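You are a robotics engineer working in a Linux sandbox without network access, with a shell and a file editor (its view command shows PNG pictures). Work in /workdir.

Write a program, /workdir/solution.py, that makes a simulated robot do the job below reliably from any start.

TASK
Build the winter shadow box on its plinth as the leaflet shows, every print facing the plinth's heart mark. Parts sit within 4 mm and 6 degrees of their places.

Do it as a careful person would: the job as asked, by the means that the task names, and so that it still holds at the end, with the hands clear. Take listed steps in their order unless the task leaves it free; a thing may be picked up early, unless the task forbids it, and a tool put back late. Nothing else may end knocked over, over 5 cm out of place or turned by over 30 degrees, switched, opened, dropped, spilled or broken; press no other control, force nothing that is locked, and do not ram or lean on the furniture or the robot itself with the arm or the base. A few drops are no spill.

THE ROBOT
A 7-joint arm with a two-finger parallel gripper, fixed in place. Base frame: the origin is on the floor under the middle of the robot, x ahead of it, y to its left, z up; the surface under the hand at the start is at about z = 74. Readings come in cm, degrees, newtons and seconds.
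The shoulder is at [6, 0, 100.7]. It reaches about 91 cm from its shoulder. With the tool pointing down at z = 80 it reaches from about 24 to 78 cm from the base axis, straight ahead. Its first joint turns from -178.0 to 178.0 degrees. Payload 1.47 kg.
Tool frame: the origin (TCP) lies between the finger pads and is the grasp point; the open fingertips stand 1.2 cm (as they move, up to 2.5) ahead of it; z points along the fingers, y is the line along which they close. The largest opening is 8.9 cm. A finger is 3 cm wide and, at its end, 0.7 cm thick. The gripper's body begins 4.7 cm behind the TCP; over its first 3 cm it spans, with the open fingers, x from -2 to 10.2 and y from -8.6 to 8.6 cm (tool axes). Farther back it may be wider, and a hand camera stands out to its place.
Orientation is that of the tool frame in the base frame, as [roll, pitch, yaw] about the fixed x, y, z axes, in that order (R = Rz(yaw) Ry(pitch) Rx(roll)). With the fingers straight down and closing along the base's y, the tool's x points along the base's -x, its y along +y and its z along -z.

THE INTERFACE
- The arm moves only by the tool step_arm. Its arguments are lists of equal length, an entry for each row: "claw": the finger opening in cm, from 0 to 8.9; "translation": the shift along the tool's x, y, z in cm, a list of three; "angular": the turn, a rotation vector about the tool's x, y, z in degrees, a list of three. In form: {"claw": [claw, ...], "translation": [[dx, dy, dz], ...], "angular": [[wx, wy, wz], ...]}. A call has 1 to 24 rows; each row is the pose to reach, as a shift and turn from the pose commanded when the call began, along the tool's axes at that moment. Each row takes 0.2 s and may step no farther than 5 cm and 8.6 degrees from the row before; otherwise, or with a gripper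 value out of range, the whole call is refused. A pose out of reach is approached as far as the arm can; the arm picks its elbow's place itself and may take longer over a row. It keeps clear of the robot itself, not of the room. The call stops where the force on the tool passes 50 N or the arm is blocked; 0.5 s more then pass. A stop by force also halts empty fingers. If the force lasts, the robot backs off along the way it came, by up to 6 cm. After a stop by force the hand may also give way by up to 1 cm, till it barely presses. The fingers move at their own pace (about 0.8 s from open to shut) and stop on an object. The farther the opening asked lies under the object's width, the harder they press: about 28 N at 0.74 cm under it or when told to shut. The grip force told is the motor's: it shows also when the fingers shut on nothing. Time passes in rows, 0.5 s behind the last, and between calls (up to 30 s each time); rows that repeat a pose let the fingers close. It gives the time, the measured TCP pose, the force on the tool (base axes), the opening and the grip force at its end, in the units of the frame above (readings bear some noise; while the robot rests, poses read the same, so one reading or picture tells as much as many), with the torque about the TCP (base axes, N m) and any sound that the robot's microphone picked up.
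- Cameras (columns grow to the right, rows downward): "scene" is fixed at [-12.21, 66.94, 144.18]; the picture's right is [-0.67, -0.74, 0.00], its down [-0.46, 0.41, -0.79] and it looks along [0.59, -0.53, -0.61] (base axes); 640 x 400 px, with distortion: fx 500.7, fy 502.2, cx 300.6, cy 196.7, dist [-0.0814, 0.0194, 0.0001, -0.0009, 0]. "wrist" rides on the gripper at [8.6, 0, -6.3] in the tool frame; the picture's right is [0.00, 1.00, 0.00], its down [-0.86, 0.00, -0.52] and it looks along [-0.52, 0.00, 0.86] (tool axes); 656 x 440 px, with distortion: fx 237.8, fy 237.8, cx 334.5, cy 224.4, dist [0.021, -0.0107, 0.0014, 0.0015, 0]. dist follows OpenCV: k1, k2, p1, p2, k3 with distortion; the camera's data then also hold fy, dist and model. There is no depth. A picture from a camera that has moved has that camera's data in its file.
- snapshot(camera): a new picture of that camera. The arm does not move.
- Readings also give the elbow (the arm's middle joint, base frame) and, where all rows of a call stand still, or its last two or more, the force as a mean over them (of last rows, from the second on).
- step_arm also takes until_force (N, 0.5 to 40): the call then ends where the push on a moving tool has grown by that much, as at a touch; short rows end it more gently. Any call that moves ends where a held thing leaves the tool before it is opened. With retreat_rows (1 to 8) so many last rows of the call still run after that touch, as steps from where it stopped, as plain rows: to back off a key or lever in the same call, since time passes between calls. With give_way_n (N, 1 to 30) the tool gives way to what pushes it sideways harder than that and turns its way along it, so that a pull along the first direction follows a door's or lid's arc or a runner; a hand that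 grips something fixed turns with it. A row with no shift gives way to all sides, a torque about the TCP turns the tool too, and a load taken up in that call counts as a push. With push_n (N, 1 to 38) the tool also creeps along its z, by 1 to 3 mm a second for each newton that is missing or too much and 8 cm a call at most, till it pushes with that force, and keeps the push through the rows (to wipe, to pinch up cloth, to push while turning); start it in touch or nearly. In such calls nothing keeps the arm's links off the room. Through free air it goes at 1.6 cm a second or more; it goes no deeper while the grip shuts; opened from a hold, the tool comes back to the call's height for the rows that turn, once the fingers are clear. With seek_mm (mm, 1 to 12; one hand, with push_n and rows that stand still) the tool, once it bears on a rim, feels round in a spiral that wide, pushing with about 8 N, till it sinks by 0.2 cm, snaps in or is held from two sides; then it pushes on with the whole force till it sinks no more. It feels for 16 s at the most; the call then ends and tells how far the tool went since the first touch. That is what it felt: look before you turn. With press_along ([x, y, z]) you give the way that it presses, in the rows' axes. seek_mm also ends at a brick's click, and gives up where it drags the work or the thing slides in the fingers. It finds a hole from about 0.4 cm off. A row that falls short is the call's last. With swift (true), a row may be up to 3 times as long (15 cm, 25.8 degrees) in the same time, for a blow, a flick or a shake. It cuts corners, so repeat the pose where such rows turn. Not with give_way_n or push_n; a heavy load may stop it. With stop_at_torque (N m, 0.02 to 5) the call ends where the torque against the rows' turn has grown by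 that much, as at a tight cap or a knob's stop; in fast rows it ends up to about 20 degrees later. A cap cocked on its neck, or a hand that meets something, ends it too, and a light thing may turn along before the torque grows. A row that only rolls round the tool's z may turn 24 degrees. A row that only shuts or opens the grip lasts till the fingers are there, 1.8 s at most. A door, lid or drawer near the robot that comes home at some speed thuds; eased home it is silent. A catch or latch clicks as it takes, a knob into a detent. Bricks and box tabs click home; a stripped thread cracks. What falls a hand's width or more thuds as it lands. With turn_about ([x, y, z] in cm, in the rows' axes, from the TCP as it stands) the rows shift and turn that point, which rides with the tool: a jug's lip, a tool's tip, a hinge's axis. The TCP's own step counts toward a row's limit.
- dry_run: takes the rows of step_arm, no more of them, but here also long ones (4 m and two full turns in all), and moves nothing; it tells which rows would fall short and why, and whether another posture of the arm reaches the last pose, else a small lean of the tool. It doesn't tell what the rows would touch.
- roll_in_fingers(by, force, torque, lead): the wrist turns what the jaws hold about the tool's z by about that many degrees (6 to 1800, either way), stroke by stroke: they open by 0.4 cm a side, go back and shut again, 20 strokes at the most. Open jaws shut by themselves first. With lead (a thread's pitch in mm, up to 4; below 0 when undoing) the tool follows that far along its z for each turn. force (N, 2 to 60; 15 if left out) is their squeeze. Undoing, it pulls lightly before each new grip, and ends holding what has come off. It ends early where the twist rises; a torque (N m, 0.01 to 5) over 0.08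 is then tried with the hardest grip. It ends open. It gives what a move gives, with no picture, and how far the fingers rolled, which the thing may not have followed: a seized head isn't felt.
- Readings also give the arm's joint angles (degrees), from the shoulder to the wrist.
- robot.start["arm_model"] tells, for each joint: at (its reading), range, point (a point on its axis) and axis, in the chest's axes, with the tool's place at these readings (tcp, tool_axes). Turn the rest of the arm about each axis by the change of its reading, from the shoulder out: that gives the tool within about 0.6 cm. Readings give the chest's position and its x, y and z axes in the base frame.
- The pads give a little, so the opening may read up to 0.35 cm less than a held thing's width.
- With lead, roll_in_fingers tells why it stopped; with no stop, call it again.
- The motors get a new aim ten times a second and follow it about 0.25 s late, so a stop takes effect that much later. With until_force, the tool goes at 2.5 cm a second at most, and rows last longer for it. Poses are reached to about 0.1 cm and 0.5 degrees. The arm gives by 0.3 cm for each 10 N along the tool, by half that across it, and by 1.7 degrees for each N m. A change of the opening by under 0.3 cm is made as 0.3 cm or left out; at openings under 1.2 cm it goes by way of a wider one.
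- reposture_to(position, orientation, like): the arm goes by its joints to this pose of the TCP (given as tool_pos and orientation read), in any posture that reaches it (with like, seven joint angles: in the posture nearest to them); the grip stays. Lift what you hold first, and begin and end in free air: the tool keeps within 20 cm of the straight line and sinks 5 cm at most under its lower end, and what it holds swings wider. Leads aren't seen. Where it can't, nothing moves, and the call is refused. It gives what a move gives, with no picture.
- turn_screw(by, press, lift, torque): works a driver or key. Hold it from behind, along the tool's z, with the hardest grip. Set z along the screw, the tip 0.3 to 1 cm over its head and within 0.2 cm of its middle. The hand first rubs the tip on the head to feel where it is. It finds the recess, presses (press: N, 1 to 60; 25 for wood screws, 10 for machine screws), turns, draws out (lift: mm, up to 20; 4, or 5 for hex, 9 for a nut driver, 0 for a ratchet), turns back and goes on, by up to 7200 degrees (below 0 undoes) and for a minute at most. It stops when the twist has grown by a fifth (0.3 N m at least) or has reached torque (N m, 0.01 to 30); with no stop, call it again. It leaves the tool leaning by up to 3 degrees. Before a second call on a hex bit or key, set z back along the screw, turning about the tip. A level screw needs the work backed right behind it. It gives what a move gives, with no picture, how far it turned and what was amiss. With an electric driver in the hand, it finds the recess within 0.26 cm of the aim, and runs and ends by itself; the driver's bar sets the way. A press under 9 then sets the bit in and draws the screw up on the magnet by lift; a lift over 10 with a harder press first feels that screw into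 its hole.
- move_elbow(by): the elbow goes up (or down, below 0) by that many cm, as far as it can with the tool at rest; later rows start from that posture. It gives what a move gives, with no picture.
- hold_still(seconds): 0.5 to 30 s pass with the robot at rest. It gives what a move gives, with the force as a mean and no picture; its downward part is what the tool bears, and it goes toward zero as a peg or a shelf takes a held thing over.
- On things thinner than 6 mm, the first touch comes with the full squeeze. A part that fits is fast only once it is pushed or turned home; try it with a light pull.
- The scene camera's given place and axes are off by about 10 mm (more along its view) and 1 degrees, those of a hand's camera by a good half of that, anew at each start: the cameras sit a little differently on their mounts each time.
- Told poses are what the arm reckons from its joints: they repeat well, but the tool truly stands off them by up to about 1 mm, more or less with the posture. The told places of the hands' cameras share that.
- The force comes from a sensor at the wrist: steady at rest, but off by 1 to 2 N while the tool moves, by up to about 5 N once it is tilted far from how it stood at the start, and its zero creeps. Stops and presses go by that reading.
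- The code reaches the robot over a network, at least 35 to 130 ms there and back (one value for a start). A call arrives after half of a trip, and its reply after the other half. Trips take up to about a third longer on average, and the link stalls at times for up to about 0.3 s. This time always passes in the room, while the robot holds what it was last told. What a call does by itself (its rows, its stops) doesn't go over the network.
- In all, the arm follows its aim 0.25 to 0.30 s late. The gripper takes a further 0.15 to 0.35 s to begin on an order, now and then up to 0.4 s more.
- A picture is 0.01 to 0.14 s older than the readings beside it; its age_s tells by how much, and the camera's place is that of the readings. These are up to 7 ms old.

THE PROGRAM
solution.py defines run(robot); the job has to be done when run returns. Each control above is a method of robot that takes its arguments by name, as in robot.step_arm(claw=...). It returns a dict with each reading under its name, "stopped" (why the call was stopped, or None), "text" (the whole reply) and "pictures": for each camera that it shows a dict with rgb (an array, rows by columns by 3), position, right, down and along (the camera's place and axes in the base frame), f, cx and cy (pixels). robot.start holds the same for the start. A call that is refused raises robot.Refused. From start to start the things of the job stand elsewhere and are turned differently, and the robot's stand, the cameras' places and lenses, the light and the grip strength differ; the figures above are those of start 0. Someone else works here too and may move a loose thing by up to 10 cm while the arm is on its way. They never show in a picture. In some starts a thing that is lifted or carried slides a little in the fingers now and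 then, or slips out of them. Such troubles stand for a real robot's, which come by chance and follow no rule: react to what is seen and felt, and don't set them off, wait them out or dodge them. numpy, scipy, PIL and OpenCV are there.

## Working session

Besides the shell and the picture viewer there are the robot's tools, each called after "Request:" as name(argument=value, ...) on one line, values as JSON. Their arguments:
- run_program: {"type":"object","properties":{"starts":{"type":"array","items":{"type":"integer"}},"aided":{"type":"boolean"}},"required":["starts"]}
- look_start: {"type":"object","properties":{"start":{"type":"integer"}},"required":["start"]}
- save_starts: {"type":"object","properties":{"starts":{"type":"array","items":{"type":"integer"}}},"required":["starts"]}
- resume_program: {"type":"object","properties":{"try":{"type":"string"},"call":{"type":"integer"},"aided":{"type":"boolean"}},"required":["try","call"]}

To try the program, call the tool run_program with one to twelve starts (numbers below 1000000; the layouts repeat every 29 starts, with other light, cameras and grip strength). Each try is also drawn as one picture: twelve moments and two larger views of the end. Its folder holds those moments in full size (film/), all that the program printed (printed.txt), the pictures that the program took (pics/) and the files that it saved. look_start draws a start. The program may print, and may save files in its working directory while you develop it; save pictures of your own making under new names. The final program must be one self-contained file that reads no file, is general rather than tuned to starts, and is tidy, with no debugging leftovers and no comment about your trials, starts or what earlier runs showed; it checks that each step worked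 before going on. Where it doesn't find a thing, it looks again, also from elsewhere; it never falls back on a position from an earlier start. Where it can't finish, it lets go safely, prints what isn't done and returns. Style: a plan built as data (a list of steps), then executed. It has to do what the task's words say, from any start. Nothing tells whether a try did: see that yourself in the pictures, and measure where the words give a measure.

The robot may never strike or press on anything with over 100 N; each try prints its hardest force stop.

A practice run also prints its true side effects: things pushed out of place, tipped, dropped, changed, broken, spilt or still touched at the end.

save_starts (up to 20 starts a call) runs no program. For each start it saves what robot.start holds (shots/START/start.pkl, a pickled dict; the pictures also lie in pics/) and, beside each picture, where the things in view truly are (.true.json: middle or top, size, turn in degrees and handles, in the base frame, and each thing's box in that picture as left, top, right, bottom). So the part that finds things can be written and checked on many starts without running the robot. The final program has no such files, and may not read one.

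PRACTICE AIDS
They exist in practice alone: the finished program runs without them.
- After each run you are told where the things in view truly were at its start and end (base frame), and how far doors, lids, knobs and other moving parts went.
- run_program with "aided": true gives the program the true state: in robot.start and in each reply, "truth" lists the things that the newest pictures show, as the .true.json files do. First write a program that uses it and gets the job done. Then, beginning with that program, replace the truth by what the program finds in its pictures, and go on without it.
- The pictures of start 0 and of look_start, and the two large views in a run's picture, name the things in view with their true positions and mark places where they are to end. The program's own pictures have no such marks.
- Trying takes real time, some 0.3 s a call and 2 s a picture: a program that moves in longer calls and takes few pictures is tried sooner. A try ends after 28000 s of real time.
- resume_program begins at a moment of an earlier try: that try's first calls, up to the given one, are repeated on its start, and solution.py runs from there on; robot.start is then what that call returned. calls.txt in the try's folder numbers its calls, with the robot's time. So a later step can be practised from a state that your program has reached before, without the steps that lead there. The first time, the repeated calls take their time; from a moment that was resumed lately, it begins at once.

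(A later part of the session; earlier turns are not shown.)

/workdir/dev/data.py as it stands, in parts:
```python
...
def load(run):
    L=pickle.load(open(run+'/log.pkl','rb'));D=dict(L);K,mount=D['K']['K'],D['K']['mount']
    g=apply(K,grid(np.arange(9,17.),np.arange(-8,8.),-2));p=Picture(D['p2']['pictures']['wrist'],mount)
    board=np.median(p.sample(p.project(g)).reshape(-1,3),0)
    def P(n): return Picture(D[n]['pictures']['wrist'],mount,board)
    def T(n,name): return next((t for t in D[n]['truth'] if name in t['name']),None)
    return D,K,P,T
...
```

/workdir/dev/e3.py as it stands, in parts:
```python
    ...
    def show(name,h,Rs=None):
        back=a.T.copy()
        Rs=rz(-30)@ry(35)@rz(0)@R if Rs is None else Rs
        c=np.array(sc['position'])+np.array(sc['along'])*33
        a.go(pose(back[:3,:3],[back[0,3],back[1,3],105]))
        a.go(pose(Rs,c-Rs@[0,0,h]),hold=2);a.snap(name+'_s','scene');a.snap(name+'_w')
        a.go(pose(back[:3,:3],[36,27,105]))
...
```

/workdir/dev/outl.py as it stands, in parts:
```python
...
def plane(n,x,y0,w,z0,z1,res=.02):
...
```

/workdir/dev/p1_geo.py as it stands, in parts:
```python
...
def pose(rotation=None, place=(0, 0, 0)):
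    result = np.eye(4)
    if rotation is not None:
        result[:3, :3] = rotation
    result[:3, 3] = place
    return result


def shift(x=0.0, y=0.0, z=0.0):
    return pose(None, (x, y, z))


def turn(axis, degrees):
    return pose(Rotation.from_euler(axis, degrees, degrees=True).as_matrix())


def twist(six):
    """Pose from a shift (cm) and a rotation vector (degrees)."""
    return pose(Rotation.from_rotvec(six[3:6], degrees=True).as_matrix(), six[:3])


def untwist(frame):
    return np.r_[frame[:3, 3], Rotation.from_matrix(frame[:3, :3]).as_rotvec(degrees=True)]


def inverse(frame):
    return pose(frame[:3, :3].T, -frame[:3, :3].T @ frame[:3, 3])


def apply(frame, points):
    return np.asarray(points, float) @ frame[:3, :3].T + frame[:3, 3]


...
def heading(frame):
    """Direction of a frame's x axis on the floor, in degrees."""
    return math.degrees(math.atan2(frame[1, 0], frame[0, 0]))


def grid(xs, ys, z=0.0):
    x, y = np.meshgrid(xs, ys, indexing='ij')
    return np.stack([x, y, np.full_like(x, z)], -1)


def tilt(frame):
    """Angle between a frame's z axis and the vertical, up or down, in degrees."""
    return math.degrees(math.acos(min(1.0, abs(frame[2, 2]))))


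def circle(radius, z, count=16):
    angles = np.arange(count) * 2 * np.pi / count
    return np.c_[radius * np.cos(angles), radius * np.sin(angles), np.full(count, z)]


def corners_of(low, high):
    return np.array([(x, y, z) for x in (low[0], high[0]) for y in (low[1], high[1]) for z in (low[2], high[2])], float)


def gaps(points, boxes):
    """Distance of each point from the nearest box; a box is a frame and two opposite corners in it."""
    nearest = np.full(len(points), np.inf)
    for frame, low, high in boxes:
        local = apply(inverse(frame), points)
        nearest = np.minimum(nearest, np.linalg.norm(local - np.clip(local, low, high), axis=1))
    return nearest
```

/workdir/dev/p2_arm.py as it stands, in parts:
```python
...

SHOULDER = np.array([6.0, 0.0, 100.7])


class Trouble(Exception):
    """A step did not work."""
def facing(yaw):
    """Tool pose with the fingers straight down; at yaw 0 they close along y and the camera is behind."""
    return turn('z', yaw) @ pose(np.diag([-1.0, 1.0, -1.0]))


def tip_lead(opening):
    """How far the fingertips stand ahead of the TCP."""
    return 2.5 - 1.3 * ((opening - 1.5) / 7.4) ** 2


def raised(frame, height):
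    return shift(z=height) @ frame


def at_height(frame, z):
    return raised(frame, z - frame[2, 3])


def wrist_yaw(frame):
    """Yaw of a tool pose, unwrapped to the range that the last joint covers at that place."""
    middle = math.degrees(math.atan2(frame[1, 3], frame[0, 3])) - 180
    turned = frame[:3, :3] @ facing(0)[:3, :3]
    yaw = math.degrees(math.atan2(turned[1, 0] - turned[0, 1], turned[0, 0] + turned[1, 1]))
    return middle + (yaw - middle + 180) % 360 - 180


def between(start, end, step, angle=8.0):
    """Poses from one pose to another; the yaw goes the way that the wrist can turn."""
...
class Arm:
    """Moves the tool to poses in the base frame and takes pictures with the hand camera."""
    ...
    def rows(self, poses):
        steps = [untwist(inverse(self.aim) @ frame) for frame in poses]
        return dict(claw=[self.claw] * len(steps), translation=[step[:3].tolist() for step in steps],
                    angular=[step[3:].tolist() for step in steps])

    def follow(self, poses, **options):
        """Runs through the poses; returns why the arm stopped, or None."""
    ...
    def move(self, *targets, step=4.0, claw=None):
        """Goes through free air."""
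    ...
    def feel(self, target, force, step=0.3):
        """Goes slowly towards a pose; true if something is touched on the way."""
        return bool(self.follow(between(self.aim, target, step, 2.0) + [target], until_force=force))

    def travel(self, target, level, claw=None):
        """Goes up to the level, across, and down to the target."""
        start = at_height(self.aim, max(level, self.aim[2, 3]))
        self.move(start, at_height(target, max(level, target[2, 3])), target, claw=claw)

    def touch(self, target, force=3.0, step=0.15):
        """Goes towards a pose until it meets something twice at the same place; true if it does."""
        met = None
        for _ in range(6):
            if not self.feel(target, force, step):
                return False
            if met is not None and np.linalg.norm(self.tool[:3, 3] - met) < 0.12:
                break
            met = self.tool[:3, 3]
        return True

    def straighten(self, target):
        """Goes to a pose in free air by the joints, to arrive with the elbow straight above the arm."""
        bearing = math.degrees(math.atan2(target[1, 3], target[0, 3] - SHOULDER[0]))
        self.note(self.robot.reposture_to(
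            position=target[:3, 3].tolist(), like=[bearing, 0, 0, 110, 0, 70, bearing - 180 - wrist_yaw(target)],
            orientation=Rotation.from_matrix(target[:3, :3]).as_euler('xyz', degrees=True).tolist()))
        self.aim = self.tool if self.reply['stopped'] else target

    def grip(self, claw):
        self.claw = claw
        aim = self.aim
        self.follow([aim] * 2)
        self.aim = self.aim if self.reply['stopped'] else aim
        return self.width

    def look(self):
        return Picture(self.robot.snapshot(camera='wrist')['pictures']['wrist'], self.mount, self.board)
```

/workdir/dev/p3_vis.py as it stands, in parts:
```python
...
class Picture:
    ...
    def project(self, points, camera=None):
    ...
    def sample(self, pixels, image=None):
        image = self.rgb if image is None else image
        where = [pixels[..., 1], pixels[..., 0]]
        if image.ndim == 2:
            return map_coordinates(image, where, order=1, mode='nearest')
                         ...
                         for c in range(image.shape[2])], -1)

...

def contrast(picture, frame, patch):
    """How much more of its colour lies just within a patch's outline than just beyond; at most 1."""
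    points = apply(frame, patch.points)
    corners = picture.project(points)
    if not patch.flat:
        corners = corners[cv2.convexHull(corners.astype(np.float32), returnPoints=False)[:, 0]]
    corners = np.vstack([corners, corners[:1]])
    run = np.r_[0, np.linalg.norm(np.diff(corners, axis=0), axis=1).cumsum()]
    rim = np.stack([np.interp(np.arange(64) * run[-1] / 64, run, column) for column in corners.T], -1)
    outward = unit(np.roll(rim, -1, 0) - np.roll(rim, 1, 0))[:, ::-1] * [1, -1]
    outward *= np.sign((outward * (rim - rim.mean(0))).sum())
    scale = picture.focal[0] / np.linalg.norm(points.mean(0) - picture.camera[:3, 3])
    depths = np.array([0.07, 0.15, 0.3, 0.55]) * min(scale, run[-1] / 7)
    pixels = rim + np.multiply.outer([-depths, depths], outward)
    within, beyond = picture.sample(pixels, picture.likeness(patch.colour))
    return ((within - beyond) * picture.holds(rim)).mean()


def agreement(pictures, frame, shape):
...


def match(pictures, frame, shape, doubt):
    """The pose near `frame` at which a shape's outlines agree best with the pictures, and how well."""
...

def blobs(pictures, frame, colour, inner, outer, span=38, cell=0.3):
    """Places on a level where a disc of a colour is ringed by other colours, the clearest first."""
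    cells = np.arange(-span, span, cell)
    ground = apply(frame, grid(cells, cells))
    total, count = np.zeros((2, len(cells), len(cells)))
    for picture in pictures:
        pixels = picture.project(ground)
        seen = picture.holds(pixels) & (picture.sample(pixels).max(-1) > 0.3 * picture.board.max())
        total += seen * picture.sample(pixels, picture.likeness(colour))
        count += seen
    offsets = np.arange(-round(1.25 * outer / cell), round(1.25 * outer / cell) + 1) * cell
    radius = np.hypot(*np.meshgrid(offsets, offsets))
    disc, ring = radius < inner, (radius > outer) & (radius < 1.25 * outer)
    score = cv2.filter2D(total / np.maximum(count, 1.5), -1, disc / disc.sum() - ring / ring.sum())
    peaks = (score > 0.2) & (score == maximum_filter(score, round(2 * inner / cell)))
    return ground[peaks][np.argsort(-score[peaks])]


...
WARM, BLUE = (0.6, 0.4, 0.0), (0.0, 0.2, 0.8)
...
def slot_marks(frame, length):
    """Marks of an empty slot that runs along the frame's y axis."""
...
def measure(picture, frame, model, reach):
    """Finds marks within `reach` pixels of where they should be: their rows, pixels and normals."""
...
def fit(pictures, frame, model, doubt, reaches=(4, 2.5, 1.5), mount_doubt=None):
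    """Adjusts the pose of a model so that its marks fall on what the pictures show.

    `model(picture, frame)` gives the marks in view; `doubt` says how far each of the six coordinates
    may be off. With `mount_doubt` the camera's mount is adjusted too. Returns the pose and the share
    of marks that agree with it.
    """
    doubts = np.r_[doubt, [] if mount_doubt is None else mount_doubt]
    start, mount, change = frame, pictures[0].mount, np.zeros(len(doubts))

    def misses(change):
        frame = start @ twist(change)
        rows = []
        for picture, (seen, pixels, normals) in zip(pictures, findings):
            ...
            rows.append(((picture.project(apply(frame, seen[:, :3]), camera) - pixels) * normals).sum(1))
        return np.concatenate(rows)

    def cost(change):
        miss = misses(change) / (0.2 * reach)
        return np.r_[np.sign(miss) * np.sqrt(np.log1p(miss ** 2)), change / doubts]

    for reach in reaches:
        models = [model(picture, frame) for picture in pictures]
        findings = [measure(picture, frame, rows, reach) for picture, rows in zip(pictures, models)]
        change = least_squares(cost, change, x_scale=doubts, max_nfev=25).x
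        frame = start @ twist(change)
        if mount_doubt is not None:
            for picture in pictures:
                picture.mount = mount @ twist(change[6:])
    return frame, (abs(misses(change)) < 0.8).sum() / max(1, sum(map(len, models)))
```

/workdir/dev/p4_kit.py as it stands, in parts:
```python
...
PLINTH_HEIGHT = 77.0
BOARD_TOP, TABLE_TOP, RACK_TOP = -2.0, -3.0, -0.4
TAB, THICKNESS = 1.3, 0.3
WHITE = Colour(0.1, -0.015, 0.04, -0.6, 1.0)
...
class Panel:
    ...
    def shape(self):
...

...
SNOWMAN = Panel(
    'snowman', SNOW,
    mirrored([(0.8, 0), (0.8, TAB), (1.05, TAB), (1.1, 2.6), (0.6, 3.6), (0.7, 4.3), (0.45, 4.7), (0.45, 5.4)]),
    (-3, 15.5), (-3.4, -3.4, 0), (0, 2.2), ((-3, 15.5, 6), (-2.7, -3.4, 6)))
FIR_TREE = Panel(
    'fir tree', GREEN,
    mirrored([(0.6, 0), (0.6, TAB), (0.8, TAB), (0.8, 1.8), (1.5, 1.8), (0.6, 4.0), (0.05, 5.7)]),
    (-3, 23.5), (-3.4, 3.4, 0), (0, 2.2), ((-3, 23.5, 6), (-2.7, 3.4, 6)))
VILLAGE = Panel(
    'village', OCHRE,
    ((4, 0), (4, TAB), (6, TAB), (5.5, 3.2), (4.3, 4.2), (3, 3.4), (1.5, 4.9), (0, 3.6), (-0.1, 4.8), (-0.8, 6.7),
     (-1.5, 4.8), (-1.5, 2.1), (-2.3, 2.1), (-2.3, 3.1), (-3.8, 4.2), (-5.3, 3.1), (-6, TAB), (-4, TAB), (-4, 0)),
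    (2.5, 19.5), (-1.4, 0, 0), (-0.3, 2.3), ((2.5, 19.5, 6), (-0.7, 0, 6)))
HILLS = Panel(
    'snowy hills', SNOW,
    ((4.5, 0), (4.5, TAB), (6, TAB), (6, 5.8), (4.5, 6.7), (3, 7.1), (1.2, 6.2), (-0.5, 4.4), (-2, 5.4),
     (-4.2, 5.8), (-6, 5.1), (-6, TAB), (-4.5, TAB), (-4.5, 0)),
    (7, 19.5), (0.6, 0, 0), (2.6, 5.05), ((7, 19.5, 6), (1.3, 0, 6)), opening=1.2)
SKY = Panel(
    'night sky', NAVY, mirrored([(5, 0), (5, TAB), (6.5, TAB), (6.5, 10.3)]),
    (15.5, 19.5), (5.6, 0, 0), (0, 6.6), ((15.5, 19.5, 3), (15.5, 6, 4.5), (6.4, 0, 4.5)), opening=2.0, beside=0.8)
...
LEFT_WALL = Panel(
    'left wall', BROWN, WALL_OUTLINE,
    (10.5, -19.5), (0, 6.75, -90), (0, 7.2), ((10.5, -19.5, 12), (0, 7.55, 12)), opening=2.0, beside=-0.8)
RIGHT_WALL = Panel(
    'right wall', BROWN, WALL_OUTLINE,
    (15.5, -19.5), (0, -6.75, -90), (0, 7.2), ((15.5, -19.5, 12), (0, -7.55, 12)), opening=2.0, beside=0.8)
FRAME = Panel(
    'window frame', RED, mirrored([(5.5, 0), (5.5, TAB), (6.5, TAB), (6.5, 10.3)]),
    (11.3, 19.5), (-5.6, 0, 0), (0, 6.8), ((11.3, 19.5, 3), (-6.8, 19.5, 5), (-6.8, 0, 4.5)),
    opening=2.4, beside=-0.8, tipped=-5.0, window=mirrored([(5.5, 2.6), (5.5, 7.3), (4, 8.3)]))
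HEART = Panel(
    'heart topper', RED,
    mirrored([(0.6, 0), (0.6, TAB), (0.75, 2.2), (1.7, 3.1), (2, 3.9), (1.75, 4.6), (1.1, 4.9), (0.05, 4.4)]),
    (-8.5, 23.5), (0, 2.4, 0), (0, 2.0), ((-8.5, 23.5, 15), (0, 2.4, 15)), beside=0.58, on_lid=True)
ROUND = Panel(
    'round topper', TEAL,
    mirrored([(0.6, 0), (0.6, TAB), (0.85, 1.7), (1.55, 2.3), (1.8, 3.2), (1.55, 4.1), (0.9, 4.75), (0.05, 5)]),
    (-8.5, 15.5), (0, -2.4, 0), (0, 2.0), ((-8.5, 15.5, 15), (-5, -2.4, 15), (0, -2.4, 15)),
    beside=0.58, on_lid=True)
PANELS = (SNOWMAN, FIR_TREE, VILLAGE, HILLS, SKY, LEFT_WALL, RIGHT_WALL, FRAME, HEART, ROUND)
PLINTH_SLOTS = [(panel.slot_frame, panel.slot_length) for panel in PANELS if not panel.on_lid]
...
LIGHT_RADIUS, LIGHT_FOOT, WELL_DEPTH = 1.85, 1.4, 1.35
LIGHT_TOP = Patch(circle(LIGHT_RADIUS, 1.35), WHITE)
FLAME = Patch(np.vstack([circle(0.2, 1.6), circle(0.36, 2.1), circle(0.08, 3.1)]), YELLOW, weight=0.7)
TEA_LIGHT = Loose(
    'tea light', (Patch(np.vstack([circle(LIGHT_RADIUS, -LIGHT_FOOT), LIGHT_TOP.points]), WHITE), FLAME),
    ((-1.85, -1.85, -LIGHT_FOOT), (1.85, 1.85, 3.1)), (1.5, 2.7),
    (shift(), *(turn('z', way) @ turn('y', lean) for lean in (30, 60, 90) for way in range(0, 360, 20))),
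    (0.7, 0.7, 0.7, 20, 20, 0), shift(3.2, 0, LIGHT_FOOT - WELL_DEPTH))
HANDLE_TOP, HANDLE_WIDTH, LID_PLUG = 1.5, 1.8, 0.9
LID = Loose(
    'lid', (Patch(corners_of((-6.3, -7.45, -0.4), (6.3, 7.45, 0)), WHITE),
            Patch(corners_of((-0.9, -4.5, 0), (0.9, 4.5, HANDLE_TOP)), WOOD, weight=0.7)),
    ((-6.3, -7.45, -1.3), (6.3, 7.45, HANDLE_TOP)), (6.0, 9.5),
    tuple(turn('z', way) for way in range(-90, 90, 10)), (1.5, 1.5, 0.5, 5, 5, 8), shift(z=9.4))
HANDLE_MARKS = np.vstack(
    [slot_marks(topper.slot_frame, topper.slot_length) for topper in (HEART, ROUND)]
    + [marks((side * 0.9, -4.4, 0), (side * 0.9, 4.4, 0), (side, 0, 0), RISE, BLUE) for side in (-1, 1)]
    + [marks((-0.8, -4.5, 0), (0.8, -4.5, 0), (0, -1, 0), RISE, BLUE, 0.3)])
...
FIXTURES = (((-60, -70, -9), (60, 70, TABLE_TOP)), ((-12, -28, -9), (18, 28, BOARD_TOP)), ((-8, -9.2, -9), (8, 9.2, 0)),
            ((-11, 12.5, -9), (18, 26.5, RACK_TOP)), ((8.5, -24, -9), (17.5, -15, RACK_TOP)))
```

View /workdir/v/a.png

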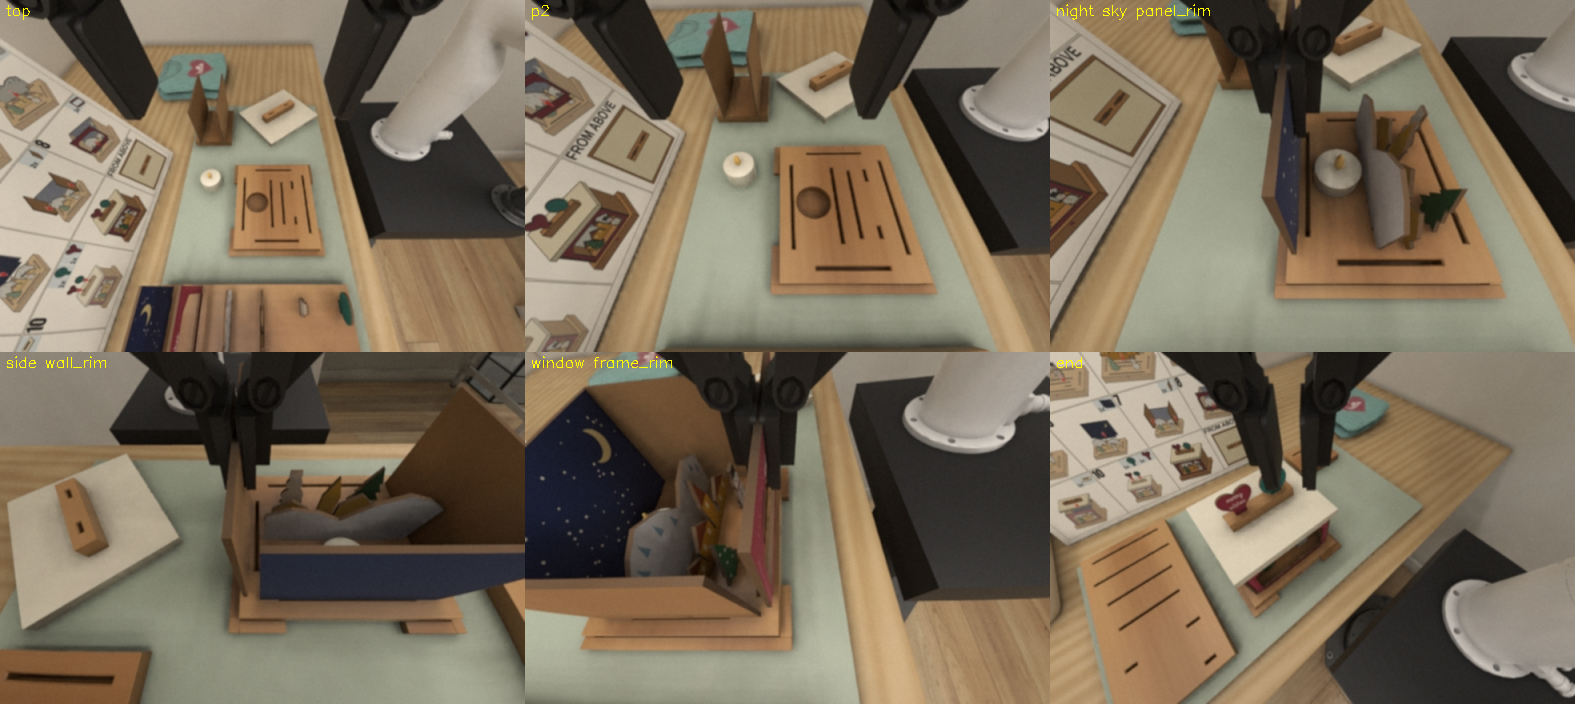

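```bash
cd /workdir; sed -i 's/corners_of((-6.3, -7.45, -0.4), (6.3, 7.45, 0))/corners_of((-6.3, -7.45, -1.3), (6.3, 7.45, 0))/; s/LID_PLUG/SKIRT/' dev/p4_kit.py
python3 - <<'E'
s=open('/workdir/dev/p2_arm.py').read()
s=s.replace('''def raised(frame''','''def hand_points(opening):
    """Points on the outside of the hand, in the tool frame, and the margin that each should keep."""
    lead = tip_lead(opening)
    fingers = [(x, side * (opening / 2 + min(0.7 + 0.6 * back, 4.15)), lead - back)
               for x in (-1.5, 0, 1.5) for side in (-1, 1) for back in np.arange(0, 10)]
    camera = [(x, y, z) for x in np.linspace(-2, 10.2, 9) for y in np.linspace(-4.5, 4.5, 7) for z in (-4.7, -7.7)]
    points = np.vstack([fingers, camera] + [circle(6, -back) * (0.8, 1, 1) for back in range(9, 30, 2)])
    return points, np.minimum(0.4 + 0.15 * (lead - points[:, 2]), 1.5)


def stretch(tool):
    """Distance from the shoulder to the wrist at a tool pose."""
    way = apply(tool, (0, 0, -24.7)) - SHOULDER
    along = way @ tool[:3, 2]
    return math.hypot(along, np.linalg.norm(way - along * tool[:3, 2]) - 7.6)


def raised(frame''')
s=s.replace("SHOULDER = np.array([6.0, 0.0, 100.7])\n","SHOULDER = np.array([6.0, 0.0, 100.7])\nFULL_STRETCH = 62.3\n")
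s=s.replace('''    def touch(self''','''    def reaches(self, target, level):
        """Whether `travel` would get there, and with some play left in the wrist."""
        bearing = math.degrees(math.atan2(target[1, 3], target[0, 3]))
        if stretch(target) > FULL_STRETCH or abs(wrist_yaw(target) - bearing + 180) > 171:
            return False
        way = between(self.aim, at_height(target, level), 15, 30) + [target]
        return 'would fall short' not in self.robot.dry_run(**self.rows(way))

    def touch(self''')
open('/workdir/dev/p2_arm.py','w').write(s)
E
cat > dev/p5_job.py <<'E'


# ---------------------------------------------------------------- finding things

LOOKOUTS = ((40, 22), (50, 5), (45, 40), (40, -20))
# Tool places over the plinth, with yaw and pitch, from which it is measured together with the camera's mount.
PLINTH_VIEWS = ((0, 0, 15, -90, 0), (0, -5, 15, -90, 25), (7, 0, 15, -90, 0), (0, 0, 8, -90, 0),
                (0, 0, 14, -180, 0), (0, 5, 15, -270, 25), (0, 0, 14, -270, 0), (0, 0, 8, -270, 0))
SURVEYS = (((4, 2), (14, -10), (2, -20), (-8, -6)), ((-9, -24), (12, -28), (16, 6), (-6, 14), (8, 22)))
CAMERA_AHEAD = 8.6
PLINTH_MARKS = np.vstack([slot_marks(frame, length) for frame, length in PLINTH_SLOTS])


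def find_slots(picture, frame, span, turns, cell=0.2):
    """The pose within `span` of a frame at which the plinth's pattern of slots fits best, and how well."""
    half = round(9 / cell)
    cells = np.arange(-span - 9, span + 9.01, cell)
    grey = picture.sample(picture.project(apply(frame, grid(cells, cells)))) @ np.array(WARM, np.float32)
    filled = cv2.morphologyEx(grey, cv2.MORPH_CLOSE, np.ones((7, 7)))
    grooves = cv2.GaussianBlur((filled - grey) / (filled + 30), (0, 0), 1.2)
    found = []
    for way in turns:
        pattern = np.zeros((2 * half + 1,) * 2, np.float32)
        for slot, length in PLINTH_SLOTS:
            ends = apply(turn('z', way) @ slot, [(0, -length / 2, 0), (0, length / 2, 0)])[:, 1::-1] / cell + half
            cv2.line(pattern, *(ends * 16).round().astype(int).tolist(), 1, 1, cv2.LINE_8, 4)
        scores = cv2.matchTemplate(grooves, cv2.GaussianBlur(pattern, (0, 0), 1.5), cv2.TM_CCOEFF_NORMED)
        row, column = np.unravel_index(scores.argmax(), scores.shape)
        found.append((frame @ shift(row * cell - span, column * cell - span) @ turn('z', way), scores.max()))
    return best_of(found)


def measure_plinth(pictures, kit):
    """The plinth's pose and the share of its marks that agree; corrects the mount of the pictures."""
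    corners = corners_of((-5, -5, 0), (5, 5, 0))[::2]
    seen = []
    for picture in pictures:
        frame, _ = fit([picture], find_slots(picture, kit, 2.4, (-2, 0, 2))[0], PLINTH_MARKS, (1, 1, 1, 1, 1, 3))
        seen.append(picture.project(apply(frame, corners)))

    def misses(change):
        points = apply(kit @ twist(change), corners)
        pixels = [picture.project(points, picture.told @ twist(change[6:])) for picture in pictures]
        return np.r_[(np.array(pixels) - seen).ravel(), change / (3, 3, 3, 0.01, 0.01, 5, 1, 1, 1, 1, 1, 1)]

    change = least_squares(misses, np.zeros(12)).x
    for picture in pictures:
        picture.mount = twist(change[6:])
    return fit(pictures, kit @ twist(change), PLINTH_MARKS, (1, 1, 1, 0.01, 0.01, 2), (2.5, 1.5), np.ones(6))


def pose_of(loose, pictures, place):
    """The pose of a loose part that lies near a place, and how well the pictures agree."""
    for _ in range(2):
        frames = [shift(*place) @ attitude for attitude in loose.attitudes]
        frame, _ = best_of((frame, agreement(pictures, frame, loose.shape)) for frame in frames)
        frame, score = match(pictures, frame, loose.shape, loose.doubt)
        place = frame[:3, 3]
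    return frame, score


def sightings(loose, pictures, kit):
    """Rough poses at which the pictures may show a loose part, the likeliest first."""
    places = blobs(pictures, kit @ shift(z=-0.65), WHITE, *loose.blob, np.s_[-19:26], np.s_[-38:34])
    found = [pose_of(loose, pictures, place) for place in places[:3]]
    return [frame for frame, score in sorted(found, key=lambda item: -item[1]) if score > 0.12]


def squared(light):
    """The tea light's pose with x in the plane of its lean; if it leans but little it stands upright."""
    axis = light[:3, 2]
    lean = tilt(light) if tilt(light) > 12 else 0
    return shift(*light[:3, 3]) @ turn('z', math.degrees(math.atan2(axis[1], axis[0])) if lean else 0) @ turn('y', lean)


# ---------------------------------------------------------------- the work

# What the hand holds: the part, the tool's pose in the part's frame, the part's way so far, the fingers' reading.
@dataclass
class Load:
    part: object
    hold: np.ndarray
    way: list
    width: float


class Builder:
    """Knows where the parts are and carries out the steps."""

    def __init__(self, robot):
        self.arm = Arm(robot)
        self.kit = self.handle = self.load = None
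        self.places = {}

    # ---- moving about

    def obstacles(self, without=None):
        boxes = [(self.kit, low, high) for low, high in FIXTURES]
        boxes += [(frame, *part.bounds) for part, frame in self.places.items() if part is not without]
        # The leaflet leans back somewhere beyond the board and what lies there.
        foot = max([17.0] + [apply(inverse(self.kit), frame[:3, 3])[0] for frame in self.places.values()]) + 3
        return boxes + [(self.kit @ shift(foot, 0, TABLE_TOP) @ turn('y', 27), (0, -40, 0), (9, 40, 40))]

    @property
    def level(self):
        """Height at which the empty hand passes over all parts."""
        tops = [apply(frame, corners_of(*part.bounds))[:, 2].max() for part, frame in self.places.items()]
        return max([self.kit[2, 3] + 9] + tops) + 7

    def choose(self, options, opening, without):
        """The first of the options whose tool poses leave the hand room and are in reach."""
        boxes = self.obstacles(without)
        points, margins = hand_points(opening)
        for share in (1.5, 1.0, 0.4):
            for option, tools in options:
                if (all((gaps(apply(tool, points), boxes) > share * margins).all() for tool in tools)
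                        and self.arm.reaches(tools[0], self.level)):
                    return option
        raise Trouble(f'the hand has no room for the {without.name}')

    def centre(self):
        """Takes the hand over the plinth, with the elbow straight up."""
        self.arm.travel(at_height(self.kit @ facing(-90), self.level + 2), self.level)
        self.arm.straighten(self.arm.aim)

    def view(self, x, y, above=0.0):
        """A picture with the camera over a place of the kit's frame, or as near to it as the arm comes."""
        tool = self.kit @ shift(np.clip(x, -14, 17), y - CAMERA_AHEAD) @ facing(-90)
        with suppress(Trouble):
            self.arm.travel(at_height(tool, self.level + above), self.level)
        return self.arm.look()

    # ---- looking

    def find_plinth(self):
        arm = self.arm
        for x, y in LOOKOUTS:
            arm.straighten(shift(x, y, PLINTH_HEIGHT + 27) @ facing(-90))
            kit, score = find_slots(arm.look(), shift(x, y, PLINTH_HEIGHT), 35, range(0, 360, 4))
            if score < 0.35:
                continue
            pictures = []
            for *place, yaw, pitch in PLINTH_VIEWS:
                arm.travel(kit @ shift(*place) @ facing(yaw) @ turn('y', pitch), kit[2, 3] + 14)
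                pictures.append(arm.look())
            kit, share = measure_plinth(pictures, kit)
            if share > 0.7:
                board = apply(kit, grid(np.arange(9, 17.0), np.arange(-8, 8.0), BOARD_TOP))
                colours = [picture.sample(pixels)[picture.holds(pixels)]
                           for picture in pictures for pixels in [picture.project(board)]]
                self.kit, arm.mount, arm.board = kit, pictures[0].mount, np.median(np.vstack(colours), axis=0)
                self.places = {panel: self.station(panel) for panel in PANELS}
                return
        raise Trouble('the plinth was not found')

    def find(self, loose):
        """Looks the board over for a loose part, then measures it from near by."""
        pictures = []
        for survey in SURVEYS:
            pictures += [self.view(x, y + CAMERA_AHEAD, 6) for x, y in survey]
            if LID not in self.places and loose is not LID:
                self.places.update((LID, frame) for frame in sightings(LID, pictures, self.kit)[:1])
            for rough in sightings(loose, pictures, self.kit):
                x, y, _ = apply(inverse(self.kit), rough[:3, 3])
                near = [self.view(x + dx, y + dy) for dx, dy in ((-11, 3), (9, 3), (0, 13))]
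                frame, score = pose_of(loose, near, rough[:3, 3])
                if score > 0.3:
                    self.places[loose] = frame
                    return frame
        raise Trouble(f'the {loose.name} was not found')

    def stands(self, panel, frame):
        """Whether a panel stands at a pose; looks from up to three sides."""
        for x, y in ((-9, 0), (-11, 6), (9, 0)):
            eye = apply(inverse(self.kit) @ frame, (x, y, 0))
            picture = self.view(eye[0], eye[1] + 6 * abs(frame[0, 0]))
            seen, score = match([picture], frame, panel.shape, (0.1, 0.2, 0.5, 0, 2, 0))
            if score > 0.15 and abs(seen[2, 3] - frame[2, 3]) < 0.5:
                return True
        return False

    # ---- handling

    def station(self, panel):
        return self.kit @ shift(*panel.station, RACK_TOP - TAB)

    def take(self, part, frame, hold, opening, width, above):
        """Comes down on a part from above and grips it; `width` is what the fingers should then read."""
        arm, grasp = self.arm, frame @ hold
        arm.travel(raised(grasp, above), self.level, claw=opening)
        if isinstance(part, Loose):
            seen, score = match([arm.look()], frame, part.shape, (0.6, 0.6, 0, 0, 0, 0))
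            if score < 0.2 or np.linalg.norm(seen[:3, 3] - frame[:3, 3]) > 0.5:
                raise Trouble(f'the {part.name} has moved')
        if arm.touch(grasp, 4, 0.4) and arm.tool[2, 3] > grasp[2, 3] + 0.3:
            raise Trouble(f'the fingers met something on their way to the {part.name}')
        if abs(arm.grip(max(0.0, width - 0.8)) - width) > 0.2:
            raise Trouble(f'the fingers missed the {part.name}')
        self.load = Load(part, hold, [frame], arm.width)
        self.carry(raised(frame, TAB + 0.9), step=0.6)

    def holding(self):
        return self.load is not None and abs(self.arm.width - self.load.width) < 0.15

    def carry(self, *frames, step=3.0):
        """Takes the held part through some poses."""
        self.load.way += frames
        self.arm.move(*(frame @ self.load.hold for frame in frames), step=step)
        if not self.holding():
            raise Trouble(f'the {self.load.part.name} slipped out')

    def height_over(self, frame):
        return self.arm.tool[2, 3] - (frame @ self.load.hold)[2, 3]

    def set_down(self, frame):
        """Lowers the held part until it stands at about a pose; notes how far it has slid in the fingers."""
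        if not self.arm.touch(raised(frame, -1.0) @ self.load.hold) or not self.holding():
            raise Trouble(f'the {self.load.part.name} met nothing where it was to be set down')
        self.load.hold = inverse(frame) @ raised(frame @ self.load.hold, self.height_over(frame))

    def lower_in(self, seat, depth, across):
        """Lowers the held part into an opening of some depth; if it stays on the rim, feels round for it."""
        arm, hold = self.arm, self.load.hold
        self.carry(raised(seat, depth + 0.35), step=0.3)
        arm.feel(raised(seat, -0.3) @ hold, 3, 0.15)
        for radius in (0.12, 0.22, 0.35, 0.5, None):
            height = self.height_over(seat)
            if not self.holding():
                raise Trouble(f'the {self.load.part.name} slipped out')
            if height < depth - 0.55:
                return
            if radius is None:
                raise Trouble(f'the {self.load.part.name} does not go in')
            spiral = [shift(min(across, radius, 0.05 * k) * math.cos(k * math.pi / 4),
                            min(radius, 0.07 * k) * math.sin(k * math.pi / 4)) for k in range(1, 17)] + [shift()] * 2
            arm.follow([raised(seat, height) @ offset @ hold for offset in spiral],
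                       push_n=4, press_along=(-(seat @ hold)[2, :3]).tolist())

    def release(self, frame):
        """Opens the fingers and lifts the hand clear."""
        arm, self.places[self.load.part], self.load = self.arm, frame, None
        arm.grip(arm.width + (0.9 if arm.width < 1 else 1.4))
        arm.move(raised(arm.aim, 4), step=1)
        arm.move(at_height(arm.aim, max(self.level, arm.aim[2, 3])))

    def let_go(self):
        """After a trouble: puts back what the hand still holds and lifts the hand clear."""
        arm = self.arm
        if self.holding():
            way, hold = self.load.way, self.load.hold
            here = np.argmin([np.linalg.norm((frame @ hold - arm.tool)[:3, 3]) for frame in way[1:]]) + 1
            with suppress(Trouble):
                self.carry(raised(arm.aim, 1) @ inverse(hold), *way[here:0:-1], step=1.5)
                if isinstance(self.load.part, Panel):
                    self.lower_in(way[0], TAB, 0.2)
            arm.touch(raised(arm.aim, -16) if self.height_over(way[0]) > 0.5 else arm.aim)
            self.release(way[0])
        elif self.kit is not None:
            self.load = None
            arm.grip(min(8.9, max(arm.claw, arm.width + 0.6)))
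            arm.move(at_height(arm.aim, max(self.level, arm.aim[2, 3])), step=1.5)

    # ---- the steps

    def insert_panel(self, panel):
        arm, station = self.arm, self.station(panel)
        seat = (self.handle if panel.on_lid else self.kit) @ panel.slot_frame @ shift(z=-TAB)
        self.centre()
        if not self.stands(panel, station):
            if self.stands(panel, seat):
                self.places[panel] = seat
                return
            raise Trouble(f'the {panel.name} is neither in the rack nor in its slot')
        route = [self.kit @ shift(*point) @ turn('z', panel.slot[2] if k else 0) for k, point in enumerate(panel.route)]
        # Where the rack is far off, the tool leans in the panel's plane.
        for lean in range(0, 41, 4):
            hold = shift(0, *panel.grip) @ turn('x', lean) @ shift(z=tip_lead(THICKNESS)) @ facing(-90)
            if max(map(stretch, (station @ hold, at_height(station @ hold, self.level), route[0] @ hold))) < FULL_STRETCH:
                break
        self.take(panel, station, hold, panel.opening, THICKNESS, 4.8)
        tipped = seat @ turn('y', panel.tipped)
        rim = seat @ shift(panel.beside, 0, TAB) @ turn('y', panel.tipped)
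        self.carry(*route, raised(rim, 3))
        self.set_down(rim)
        self.carry(raised(rim, 0.35), step=0.3)
        self.lower_in(tipped, TAB, 0.2)
        if panel.tipped:
            # It comes upright between loose fingers, so that it can find its way between the walls.
            hold = self.load.hold
            arm.move(raised(seat @ turn('y', 0.6 * panel.tipped), self.height_over(tipped)) @ hold, step=0.1)
            arm.grip(0.8)
            arm.move(seat @ hold, step=0.15)
            arm.grip(0)
        self.release(seat)
        if not self.stands(panel, seat):
            raise Trouble(f'the {panel.name} does not stand in its slot')

    def light_holds(self, light):
        """Holds on the tea light as it lies, the best first: along its axis, or with the camera on the flame's side."""
        ways = [way + off for way in (0, 180) for off in (0, -12, 12)] if tilt(light) else range(0, 360, 15)
        options = []
        for way in ways:
            for pitch in (0, 15, -15, 30, -30):
                attitude = turn('y', -tilt(light)) @ turn('z', way) @ turn('y', pitch)
                angle = math.degrees(math.acos(np.clip(attitude[2, 2], -1, 1)))
                past = 0.25 + 0.4 * math.sin(math.radians(angle))
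                hold = shift(z=0.45) @ attitude @ shift(z=tip_lead(2 * LIGHT_RADIUS) - past) @ facing(-180)
                awkward = angle + 40 * (angle > 45 and hold[2, 0] < 0) + 60 * abs(hold[2, 1])
                options.append((awkward + 0.01 * abs(wrist_yaw(light @ hold) + 150), hold))
        return [hold for _, hold in sorted(options, key=lambda option: option[0])]

    def resting_place(self, light, hold):
        """A free place on the board to set the tea light down, so nearly upright that it comes to stand."""
        spots = apply(self.kit, grid(np.arange(-9.5, 16, 2.5), np.arange(-25, 11, 2.5), BOARD_TOP + 1.5)).reshape(-1, 3)
        spots = spots[gaps(spots, self.obstacles(TEA_LIGHT)[2:]) > 3.2]
        options = []
        for lean in {min(lean, tilt(light)) for lean in (0, 15, 28, 90)}:
            height = LIGHT_FOOT * math.cos(math.radians(lean)) + LIGHT_RADIUS * math.sin(math.radians(lean))
            for spot in spots:
                for way in range(0, 360, 30):
                    rest = shift(*spot) @ shift(z=height - 1.5) @ turn('z', way) @ turn('y', lean)
                    tools = [rest @ hold]
                    if lean > 45:
                        # If it can't be stood up from this hold, it is laid where the best hold can be had.
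                        tools.append(rest @ turn('y', -60) @ shift(z=2) @ facing(-180))
                    awkward = math.hypot(tilt(tools[0]), 2 * lean) + 0.2 * np.linalg.norm(spot - light[:3, 3])
                    options.append((awkward, rest, tools))
        options.sort(key=lambda option: option[0])
        return self.choose([option[1:] for option in options], 5.3, TEA_LIGHT)

    def lift_to(self, frame):
        """Carries the held part over everything to above a pose."""
        hold = self.load.hold
        over = [at_height(tool, self.level) @ inverse(hold) for tool in (self.arm.aim, frame @ hold)]
        self.carry(*over, raised(frame, 3))

    def insert_light(self):
        self.centre()
        for _ in range(4):
            light = self.places[TEA_LIGHT] = squared(self.find(TEA_LIGHT))
            hold = self.choose([(hold, [light @ hold]) for hold in self.light_holds(light)], 5.3, TEA_LIGHT)
            ready = tilt(light) < 1 and tilt(hold) < 1
            if ready:
                rest = self.kit @ TEA_LIGHT.seat @ turn('z', -180 - wrist_yaw(self.kit @ hold))
            else:
                rest = self.resting_place(light, hold)
            self.take(TEA_LIGHT, light, hold, 5.3, 2 * LIGHT_RADIUS, 5.5)
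            if ready:
                break
            self.lift_to(rest)
            self.set_down(rest)
            self.release(rest)
            self.centre()
        else:
            raise Trouble('the tea light does not come to stand')
        rim = shift(y=-4.2, z=WELL_DEPTH) @ rest
        self.lift_to(rim)
        self.set_down(rim)
        self.carry(raised(rim, 0.35), step=0.3)
        self.lower_in(rest, WELL_DEPTH, 0.5)
        self.release(rest)
        x, y, _ = TEA_LIGHT.seat[:3, 3]
        seen, score = match([self.view(x + 3, y + dy) for dy in (12, 1)], rest, (LIGHT_TOP, FLAME), (0.4, 0.4, 0.7, 0, 0, 0))
        if score < 0.2 or np.linalg.norm(seen[:3, 3] - rest[:3, 3]) > 0.5:
            raise Trouble('the tea light does not stand in its well')

    def put_lid_on(self):
        arm, seat = self.arm, self.kit @ LID.seat
        self.centre()
        lid = self.find(LID)
        holds = [shift(z=0.2 + 1.5 * abs(math.sin(math.radians(pitch)))) @ turn('z', way) @ turn('x', pitch)
                 @ shift(z=tip_lead(HANDLE_WIDTH)) @ facing(-90) for pitch in (0, 15, -15) for way in (0, 180)]
        hold = self.choose([(hold, [lid @ hold]) for hold in holds], 4.0, LID)
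        self.take(LID, lid, hold, 4.0, HANDLE_WIDTH, 4)
        seat = seat @ turn('z', 180 * (hold[1, 0] < 0))
        self.lift_to(raised(seat, 0.8))
        # The lid may sit a little askew in the fingers: see how, and go by that.
        seen, score = match([arm.look()], arm.tool @ inverse(hold), LID.shape, (0.7, 0.7, 0.7, 4, 4, 3))
        if score < 0.35:
            raise Trouble('the lid is not seen in the hand')
        self.load.hold = inverse(seen) @ arm.tool
        self.carry(raised(seat, 3), step=1)
        self.lower_in(seat, SKIRT, 0.5)
        self.release(seat)
        self.measure_lid()

    def measure_lid(self):
        """Checks that the lid sits on the box, and notes where the slots in its handle are."""
        seat = self.kit @ LID.seat
        pictures = [self.view(x, CAMERA_AHEAD) for x in (-6, 0)]
        seen, score = match(pictures, seat, LID.shape, (0.5, 0.5, 0.5, 3, 3, 3))
        if score < 0.35 or tilt(seen) > 2 or np.linalg.norm(seen[:3, 3] - seat[:3, 3]) > 0.4:
            raise Trouble('the lid does not sit on the box')
        level = at_height(shift(*seen[:3, 3]) @ turn('z', heading(seen)), seat[2, 3] + HANDLE_TOP)
        self.handle, _ = fit(pictures[1:], level, HANDLE_MARKS, (0.3, 0.3, 0.02, 0.01, 0.01, 1))

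    def withdraw(self):
        self.arm.travel(at_height(self.kit @ shift(-6) @ facing(-90), self.level + 5), self.level, claw=6)


# ---------------------------------------------------------------- the plan

ATTEMPTS = 5
Step = namedtuple('Step', 'title action arguments', defaults=((),))


def panel_step(panel):
    return Step(f'set the {panel.name} in its slot', Builder.insert_panel, (panel,))


PLAN = [
    Step('find the plinth', Builder.find_plinth),
    panel_step(SNOWMAN),
    panel_step(FIR_TREE),
    panel_step(VILLAGE),
    panel_step(HILLS),
    Step('set the tea light in its well', Builder.insert_light),
    panel_step(SKY),
    panel_step(LEFT_WALL),
    panel_step(RIGHT_WALL),
    panel_step(FRAME),
    Step('put the lid on', Builder.put_lid_on),
    panel_step(HEART),
    panel_step(ROUND),
    Step('take the hand away', Builder.withdraw),
]


def carry_out(builder, step, robot):
    """Tries a step until it has worked; false if it never does."""
    for _ in range(ATTEMPTS):
        try:
            step.action(builder, *step.arguments)
            return True
        except (Trouble, robot.Refused) as trouble:
            print(f'{step.title}: {trouble}')
            with suppress(Trouble, robot.Refused):
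                builder.let_go()
    return False


def run(robot):
    builder = Builder(robot)
    for number, step in enumerate(PLAN):
        if not carry_out(builder, step, robot):
            print('Not done:', '; '.join(left.title for left in PLAN[number:]))
            return
    print('The shadow box is built.')
E
python3 - <<'E'
s=open('/workdir/dev/p3_vis.py').read()
s=s.replace('''def blobs(pictures, frame, colour, inner, outer, span=38, cell=0.3):''','''def blobs(pictures, frame, colour, inner, outer, xs, ys, cell=0.3):''')
s=s.replace('''    cells = np.arange(-span, span, cell)
    ground = apply(frame, grid(cells, cells))
    total, count = np.zeros((2, len(cells), len(cells)))
''','''    ground = apply(frame, grid(np.arange(*xs, cell), np.arange(*ys, cell)))
    total, count = np.zeros((2, *ground.shape[:2]))
''')
s=s.replace('''def contrast(picture''','''def best_of(found):
    """Of pairs of a pose and a score, that with the highest score."""
    return max(found, key=lambda item: item[1])


def contrast(picture''')
s=s.replace('''    `model(picture, frame)` gives the marks in view; `doubt` says how far each of the six coordinates
    may be off. With `mount_doubt` the camera's mount is adjusted too. Returns the pose and the share
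    of marks that agree with it.''','''    `doubt` says how far each of the six coordinates may be off. With `mount_doubt` the camera's mount
    is adjusted too. Returns the pose and the share of marks that agree with it.''')
s=s.replace('''        models = [model(picture, frame) for picture in pictures]
        findings = [measure(picture, frame, rows, reach) for picture, rows in zip(pictures, models)]
''','''        findings = [measure(picture, frame, model, reach) for picture in pictures]
''').replace("max(1, sum(map(len, models)))","(len(pictures) * len(model))")
open('/workdir/dev/p3_vis.py','w').write(s)
s=open('/workdir/dev/p5_job.py').read()
s=s.replace("np.s_[-19:26], np.s_[-38:34]","(-19, 27), (-38, 34)")
open('/workdir/dev/p5_job.py','w').write(s)
E
cat > dev/h.py <<'E'


# ================= DEV HARNESS
import pickle,time as _t
np.set_printoptions(precision=2,suppress=True,linewidth=220)
_run=run
def run(robot):
    out=open('out.txt','w');LOG=[];S={'truth':{},'t':0,'b':None,'n':0}
    def say(*a): print(f"[{S['n']}]",*a,file=out,flush=True)
    def kit(p): return apply(inverse(S['b'].kit),p) if S['b'] and S['b'].kit is not None else np.array(p)
    class Proxy:
        start=robot.start;Refused=robot.Refused
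        def __getattr__(self,name):
            def call(**k):
                r=getattr(robot,name)(**k);S['n']+=1
                if name=='snapshot':
                    d=r['pictures']['wrist' if 'wrist' in r['pictures'] else 'scene'];d=dict(d,rgb=cv2.imencode('.jpg',d['rgb'][...,::-1],[1,97,cv2.IMWRITE_JPEG_SAMPLING_FACTOR,cv2.IMWRITE_JPEG_SAMPLING_FACTOR_444])[1])
                    LOG.append((S['n'],d,r.get('truth'),S['b'].arm.tool));S['truth']=r.get('truth') or []
                if r.get('stopped') and not ('until_force' in k and 'left the tool' not in r['stopped']): say('STOP',name,r['stopped'],kit(r['tool_pos']),r['contact_force'],r['gripper_width'])
                if name!='snapshot' and name!='dry_run':
                    if np.linalg.norm(r['contact_force'])>9: say('FORCE',r['contact_force'],kit(r['tool_pos']))
                    for w in('leant','thud','crack','sound'):
                        if w in r['text']: say('TEXT',[l for l in r['text'].split('\n') if w in l])
                return r
            return call
    def wrap(owner,name,show):
        f=owner[name] if isinstance(owner,dict) else getattr(owner,name)
        def g(*a,**k):
            try: r=f(*a,**k)
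            except Trouble as e:
                if not hasattr(e,'s'): e.s=1;say('TROUBLE',name,e)
                raise
            show(r,*a);return r
        owner.__setitem__(name,g) if isinstance(owner,dict) else setattr(owner,name,g)
    def near(p):
        c=[t for t in S['truth'] if 'centre' in t and 'board' not in t['name'] and 'plinth' not in t['name']]
        if not c: return ''
        t=min(c,key=lambda t:np.linalg.norm(np.array(t['centre'])[:2]-p[:2])+.3*abs(t['centre'][2]-p[2]));return f"| {t['name']} {kit(t['centre'])} tilt {t['tilt']} yaw {t['yaw']}"
    G=globals()
    wrap(G,'match',lambda r,p,f,s,d:tuple(d) not in(LID.doubt,TEA_LIGHT.doubt) and say('  match',untwist(inverse(f)@r[0]),round(r[1],2),near(r[0][:3,3])))
    wrap(G,'pose_of',lambda r,l,p,c:say('  pose',l.name,len(p),kit(r[0][:3,3]),round(tilt(r[0]),1),round(heading(r[0])),round(r[1],2),near(r[0][:3,3])))
    wrap(G,'measure_plinth',lambda r,p,k:say('plinth',untwist(r[0]),round(r[1],2),untwist(p[0].mount)))
    wrap(G,'find_slots',lambda r,p,f,s,t:s>9 and say('slots',untwist(r[0]),r[1]))
    wrap(Builder,'__init__',lambda r,b,_:S.update(b=b))
    wrap(Builder,'take',lambda r,b,p,f,h,*a:say('took',p.name,b.arm.width,'yaw',round(wrist_yaw(f@h)),'pitch',round(tilt(f@h)),b.arm.reply['joint angles']))
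    wrap(Builder,'set_down',lambda r,b,f:say('  set_down',kit(f[:3,3]),round(tilt(f)),'hold',b.load.hold[:3,3],'yaw',round(wrist_yaw(b.arm.tool)),'pitch',round(tilt(b.arm.tool))))
    wrap(Builder,'lower_in',lambda r,b,f,*a:say('  lower_in',(b.arm.tool-f@b.load.hold)[:3,3],b.arm.force))
    wrap(Builder,'measure_lid',lambda r,b:say('  handle',untwist(inverse(b.kit)@b.handle)))
    wrap(Builder,'carry',lambda *a:0);wrap(Builder,'choose',lambda *a:0);wrap(Builder,'find',lambda *a:0)
    wrap(Arm,'follow',lambda r,a,p:0)
    _co=carry_out
    def co(b,step,rb): say('==',step.title,b.arm.reply['time']);return _co(b,step,rb)
    G['carry_out']=co
    _lg=Builder.let_go
    def lg(b):
        if b.kit is not None:
            b.arm.look();say('let_go',b.holding(),kit(b.arm.tool[:3,3]),near(b.arm.tool[:3,3]))
        _lg(b)
    Builder.let_go=lg
    if 'hook' in G: hook(say,S,robot)
    try: _run(Proxy())
    finally:
        b=S['b'];pickle.dump(dict(log=LOG,K=b.kit,mount=b.arm.mount,board=b.arm.board),open('log.pkl','wb'))
E
cat > dev/build.sh <<'E'
cd /workdir; cat dev/p1_geo.py dev/p2_arm.py dev/p3_vis.py dev/p4_kit.py dev/p5_job.py > solution.py
if [ "$1" = dev ]; then cat dev/h.py $2 >> solution.py; fi
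python3 -c "exec(open('solution.py').read())" && wc -l solution.py
E
bash dev/build.sh dev; python3 -m pyflakes solution.py 2>&1 | head
```

```text
1094 solution.py
python3.13: No module named pyflakes
```

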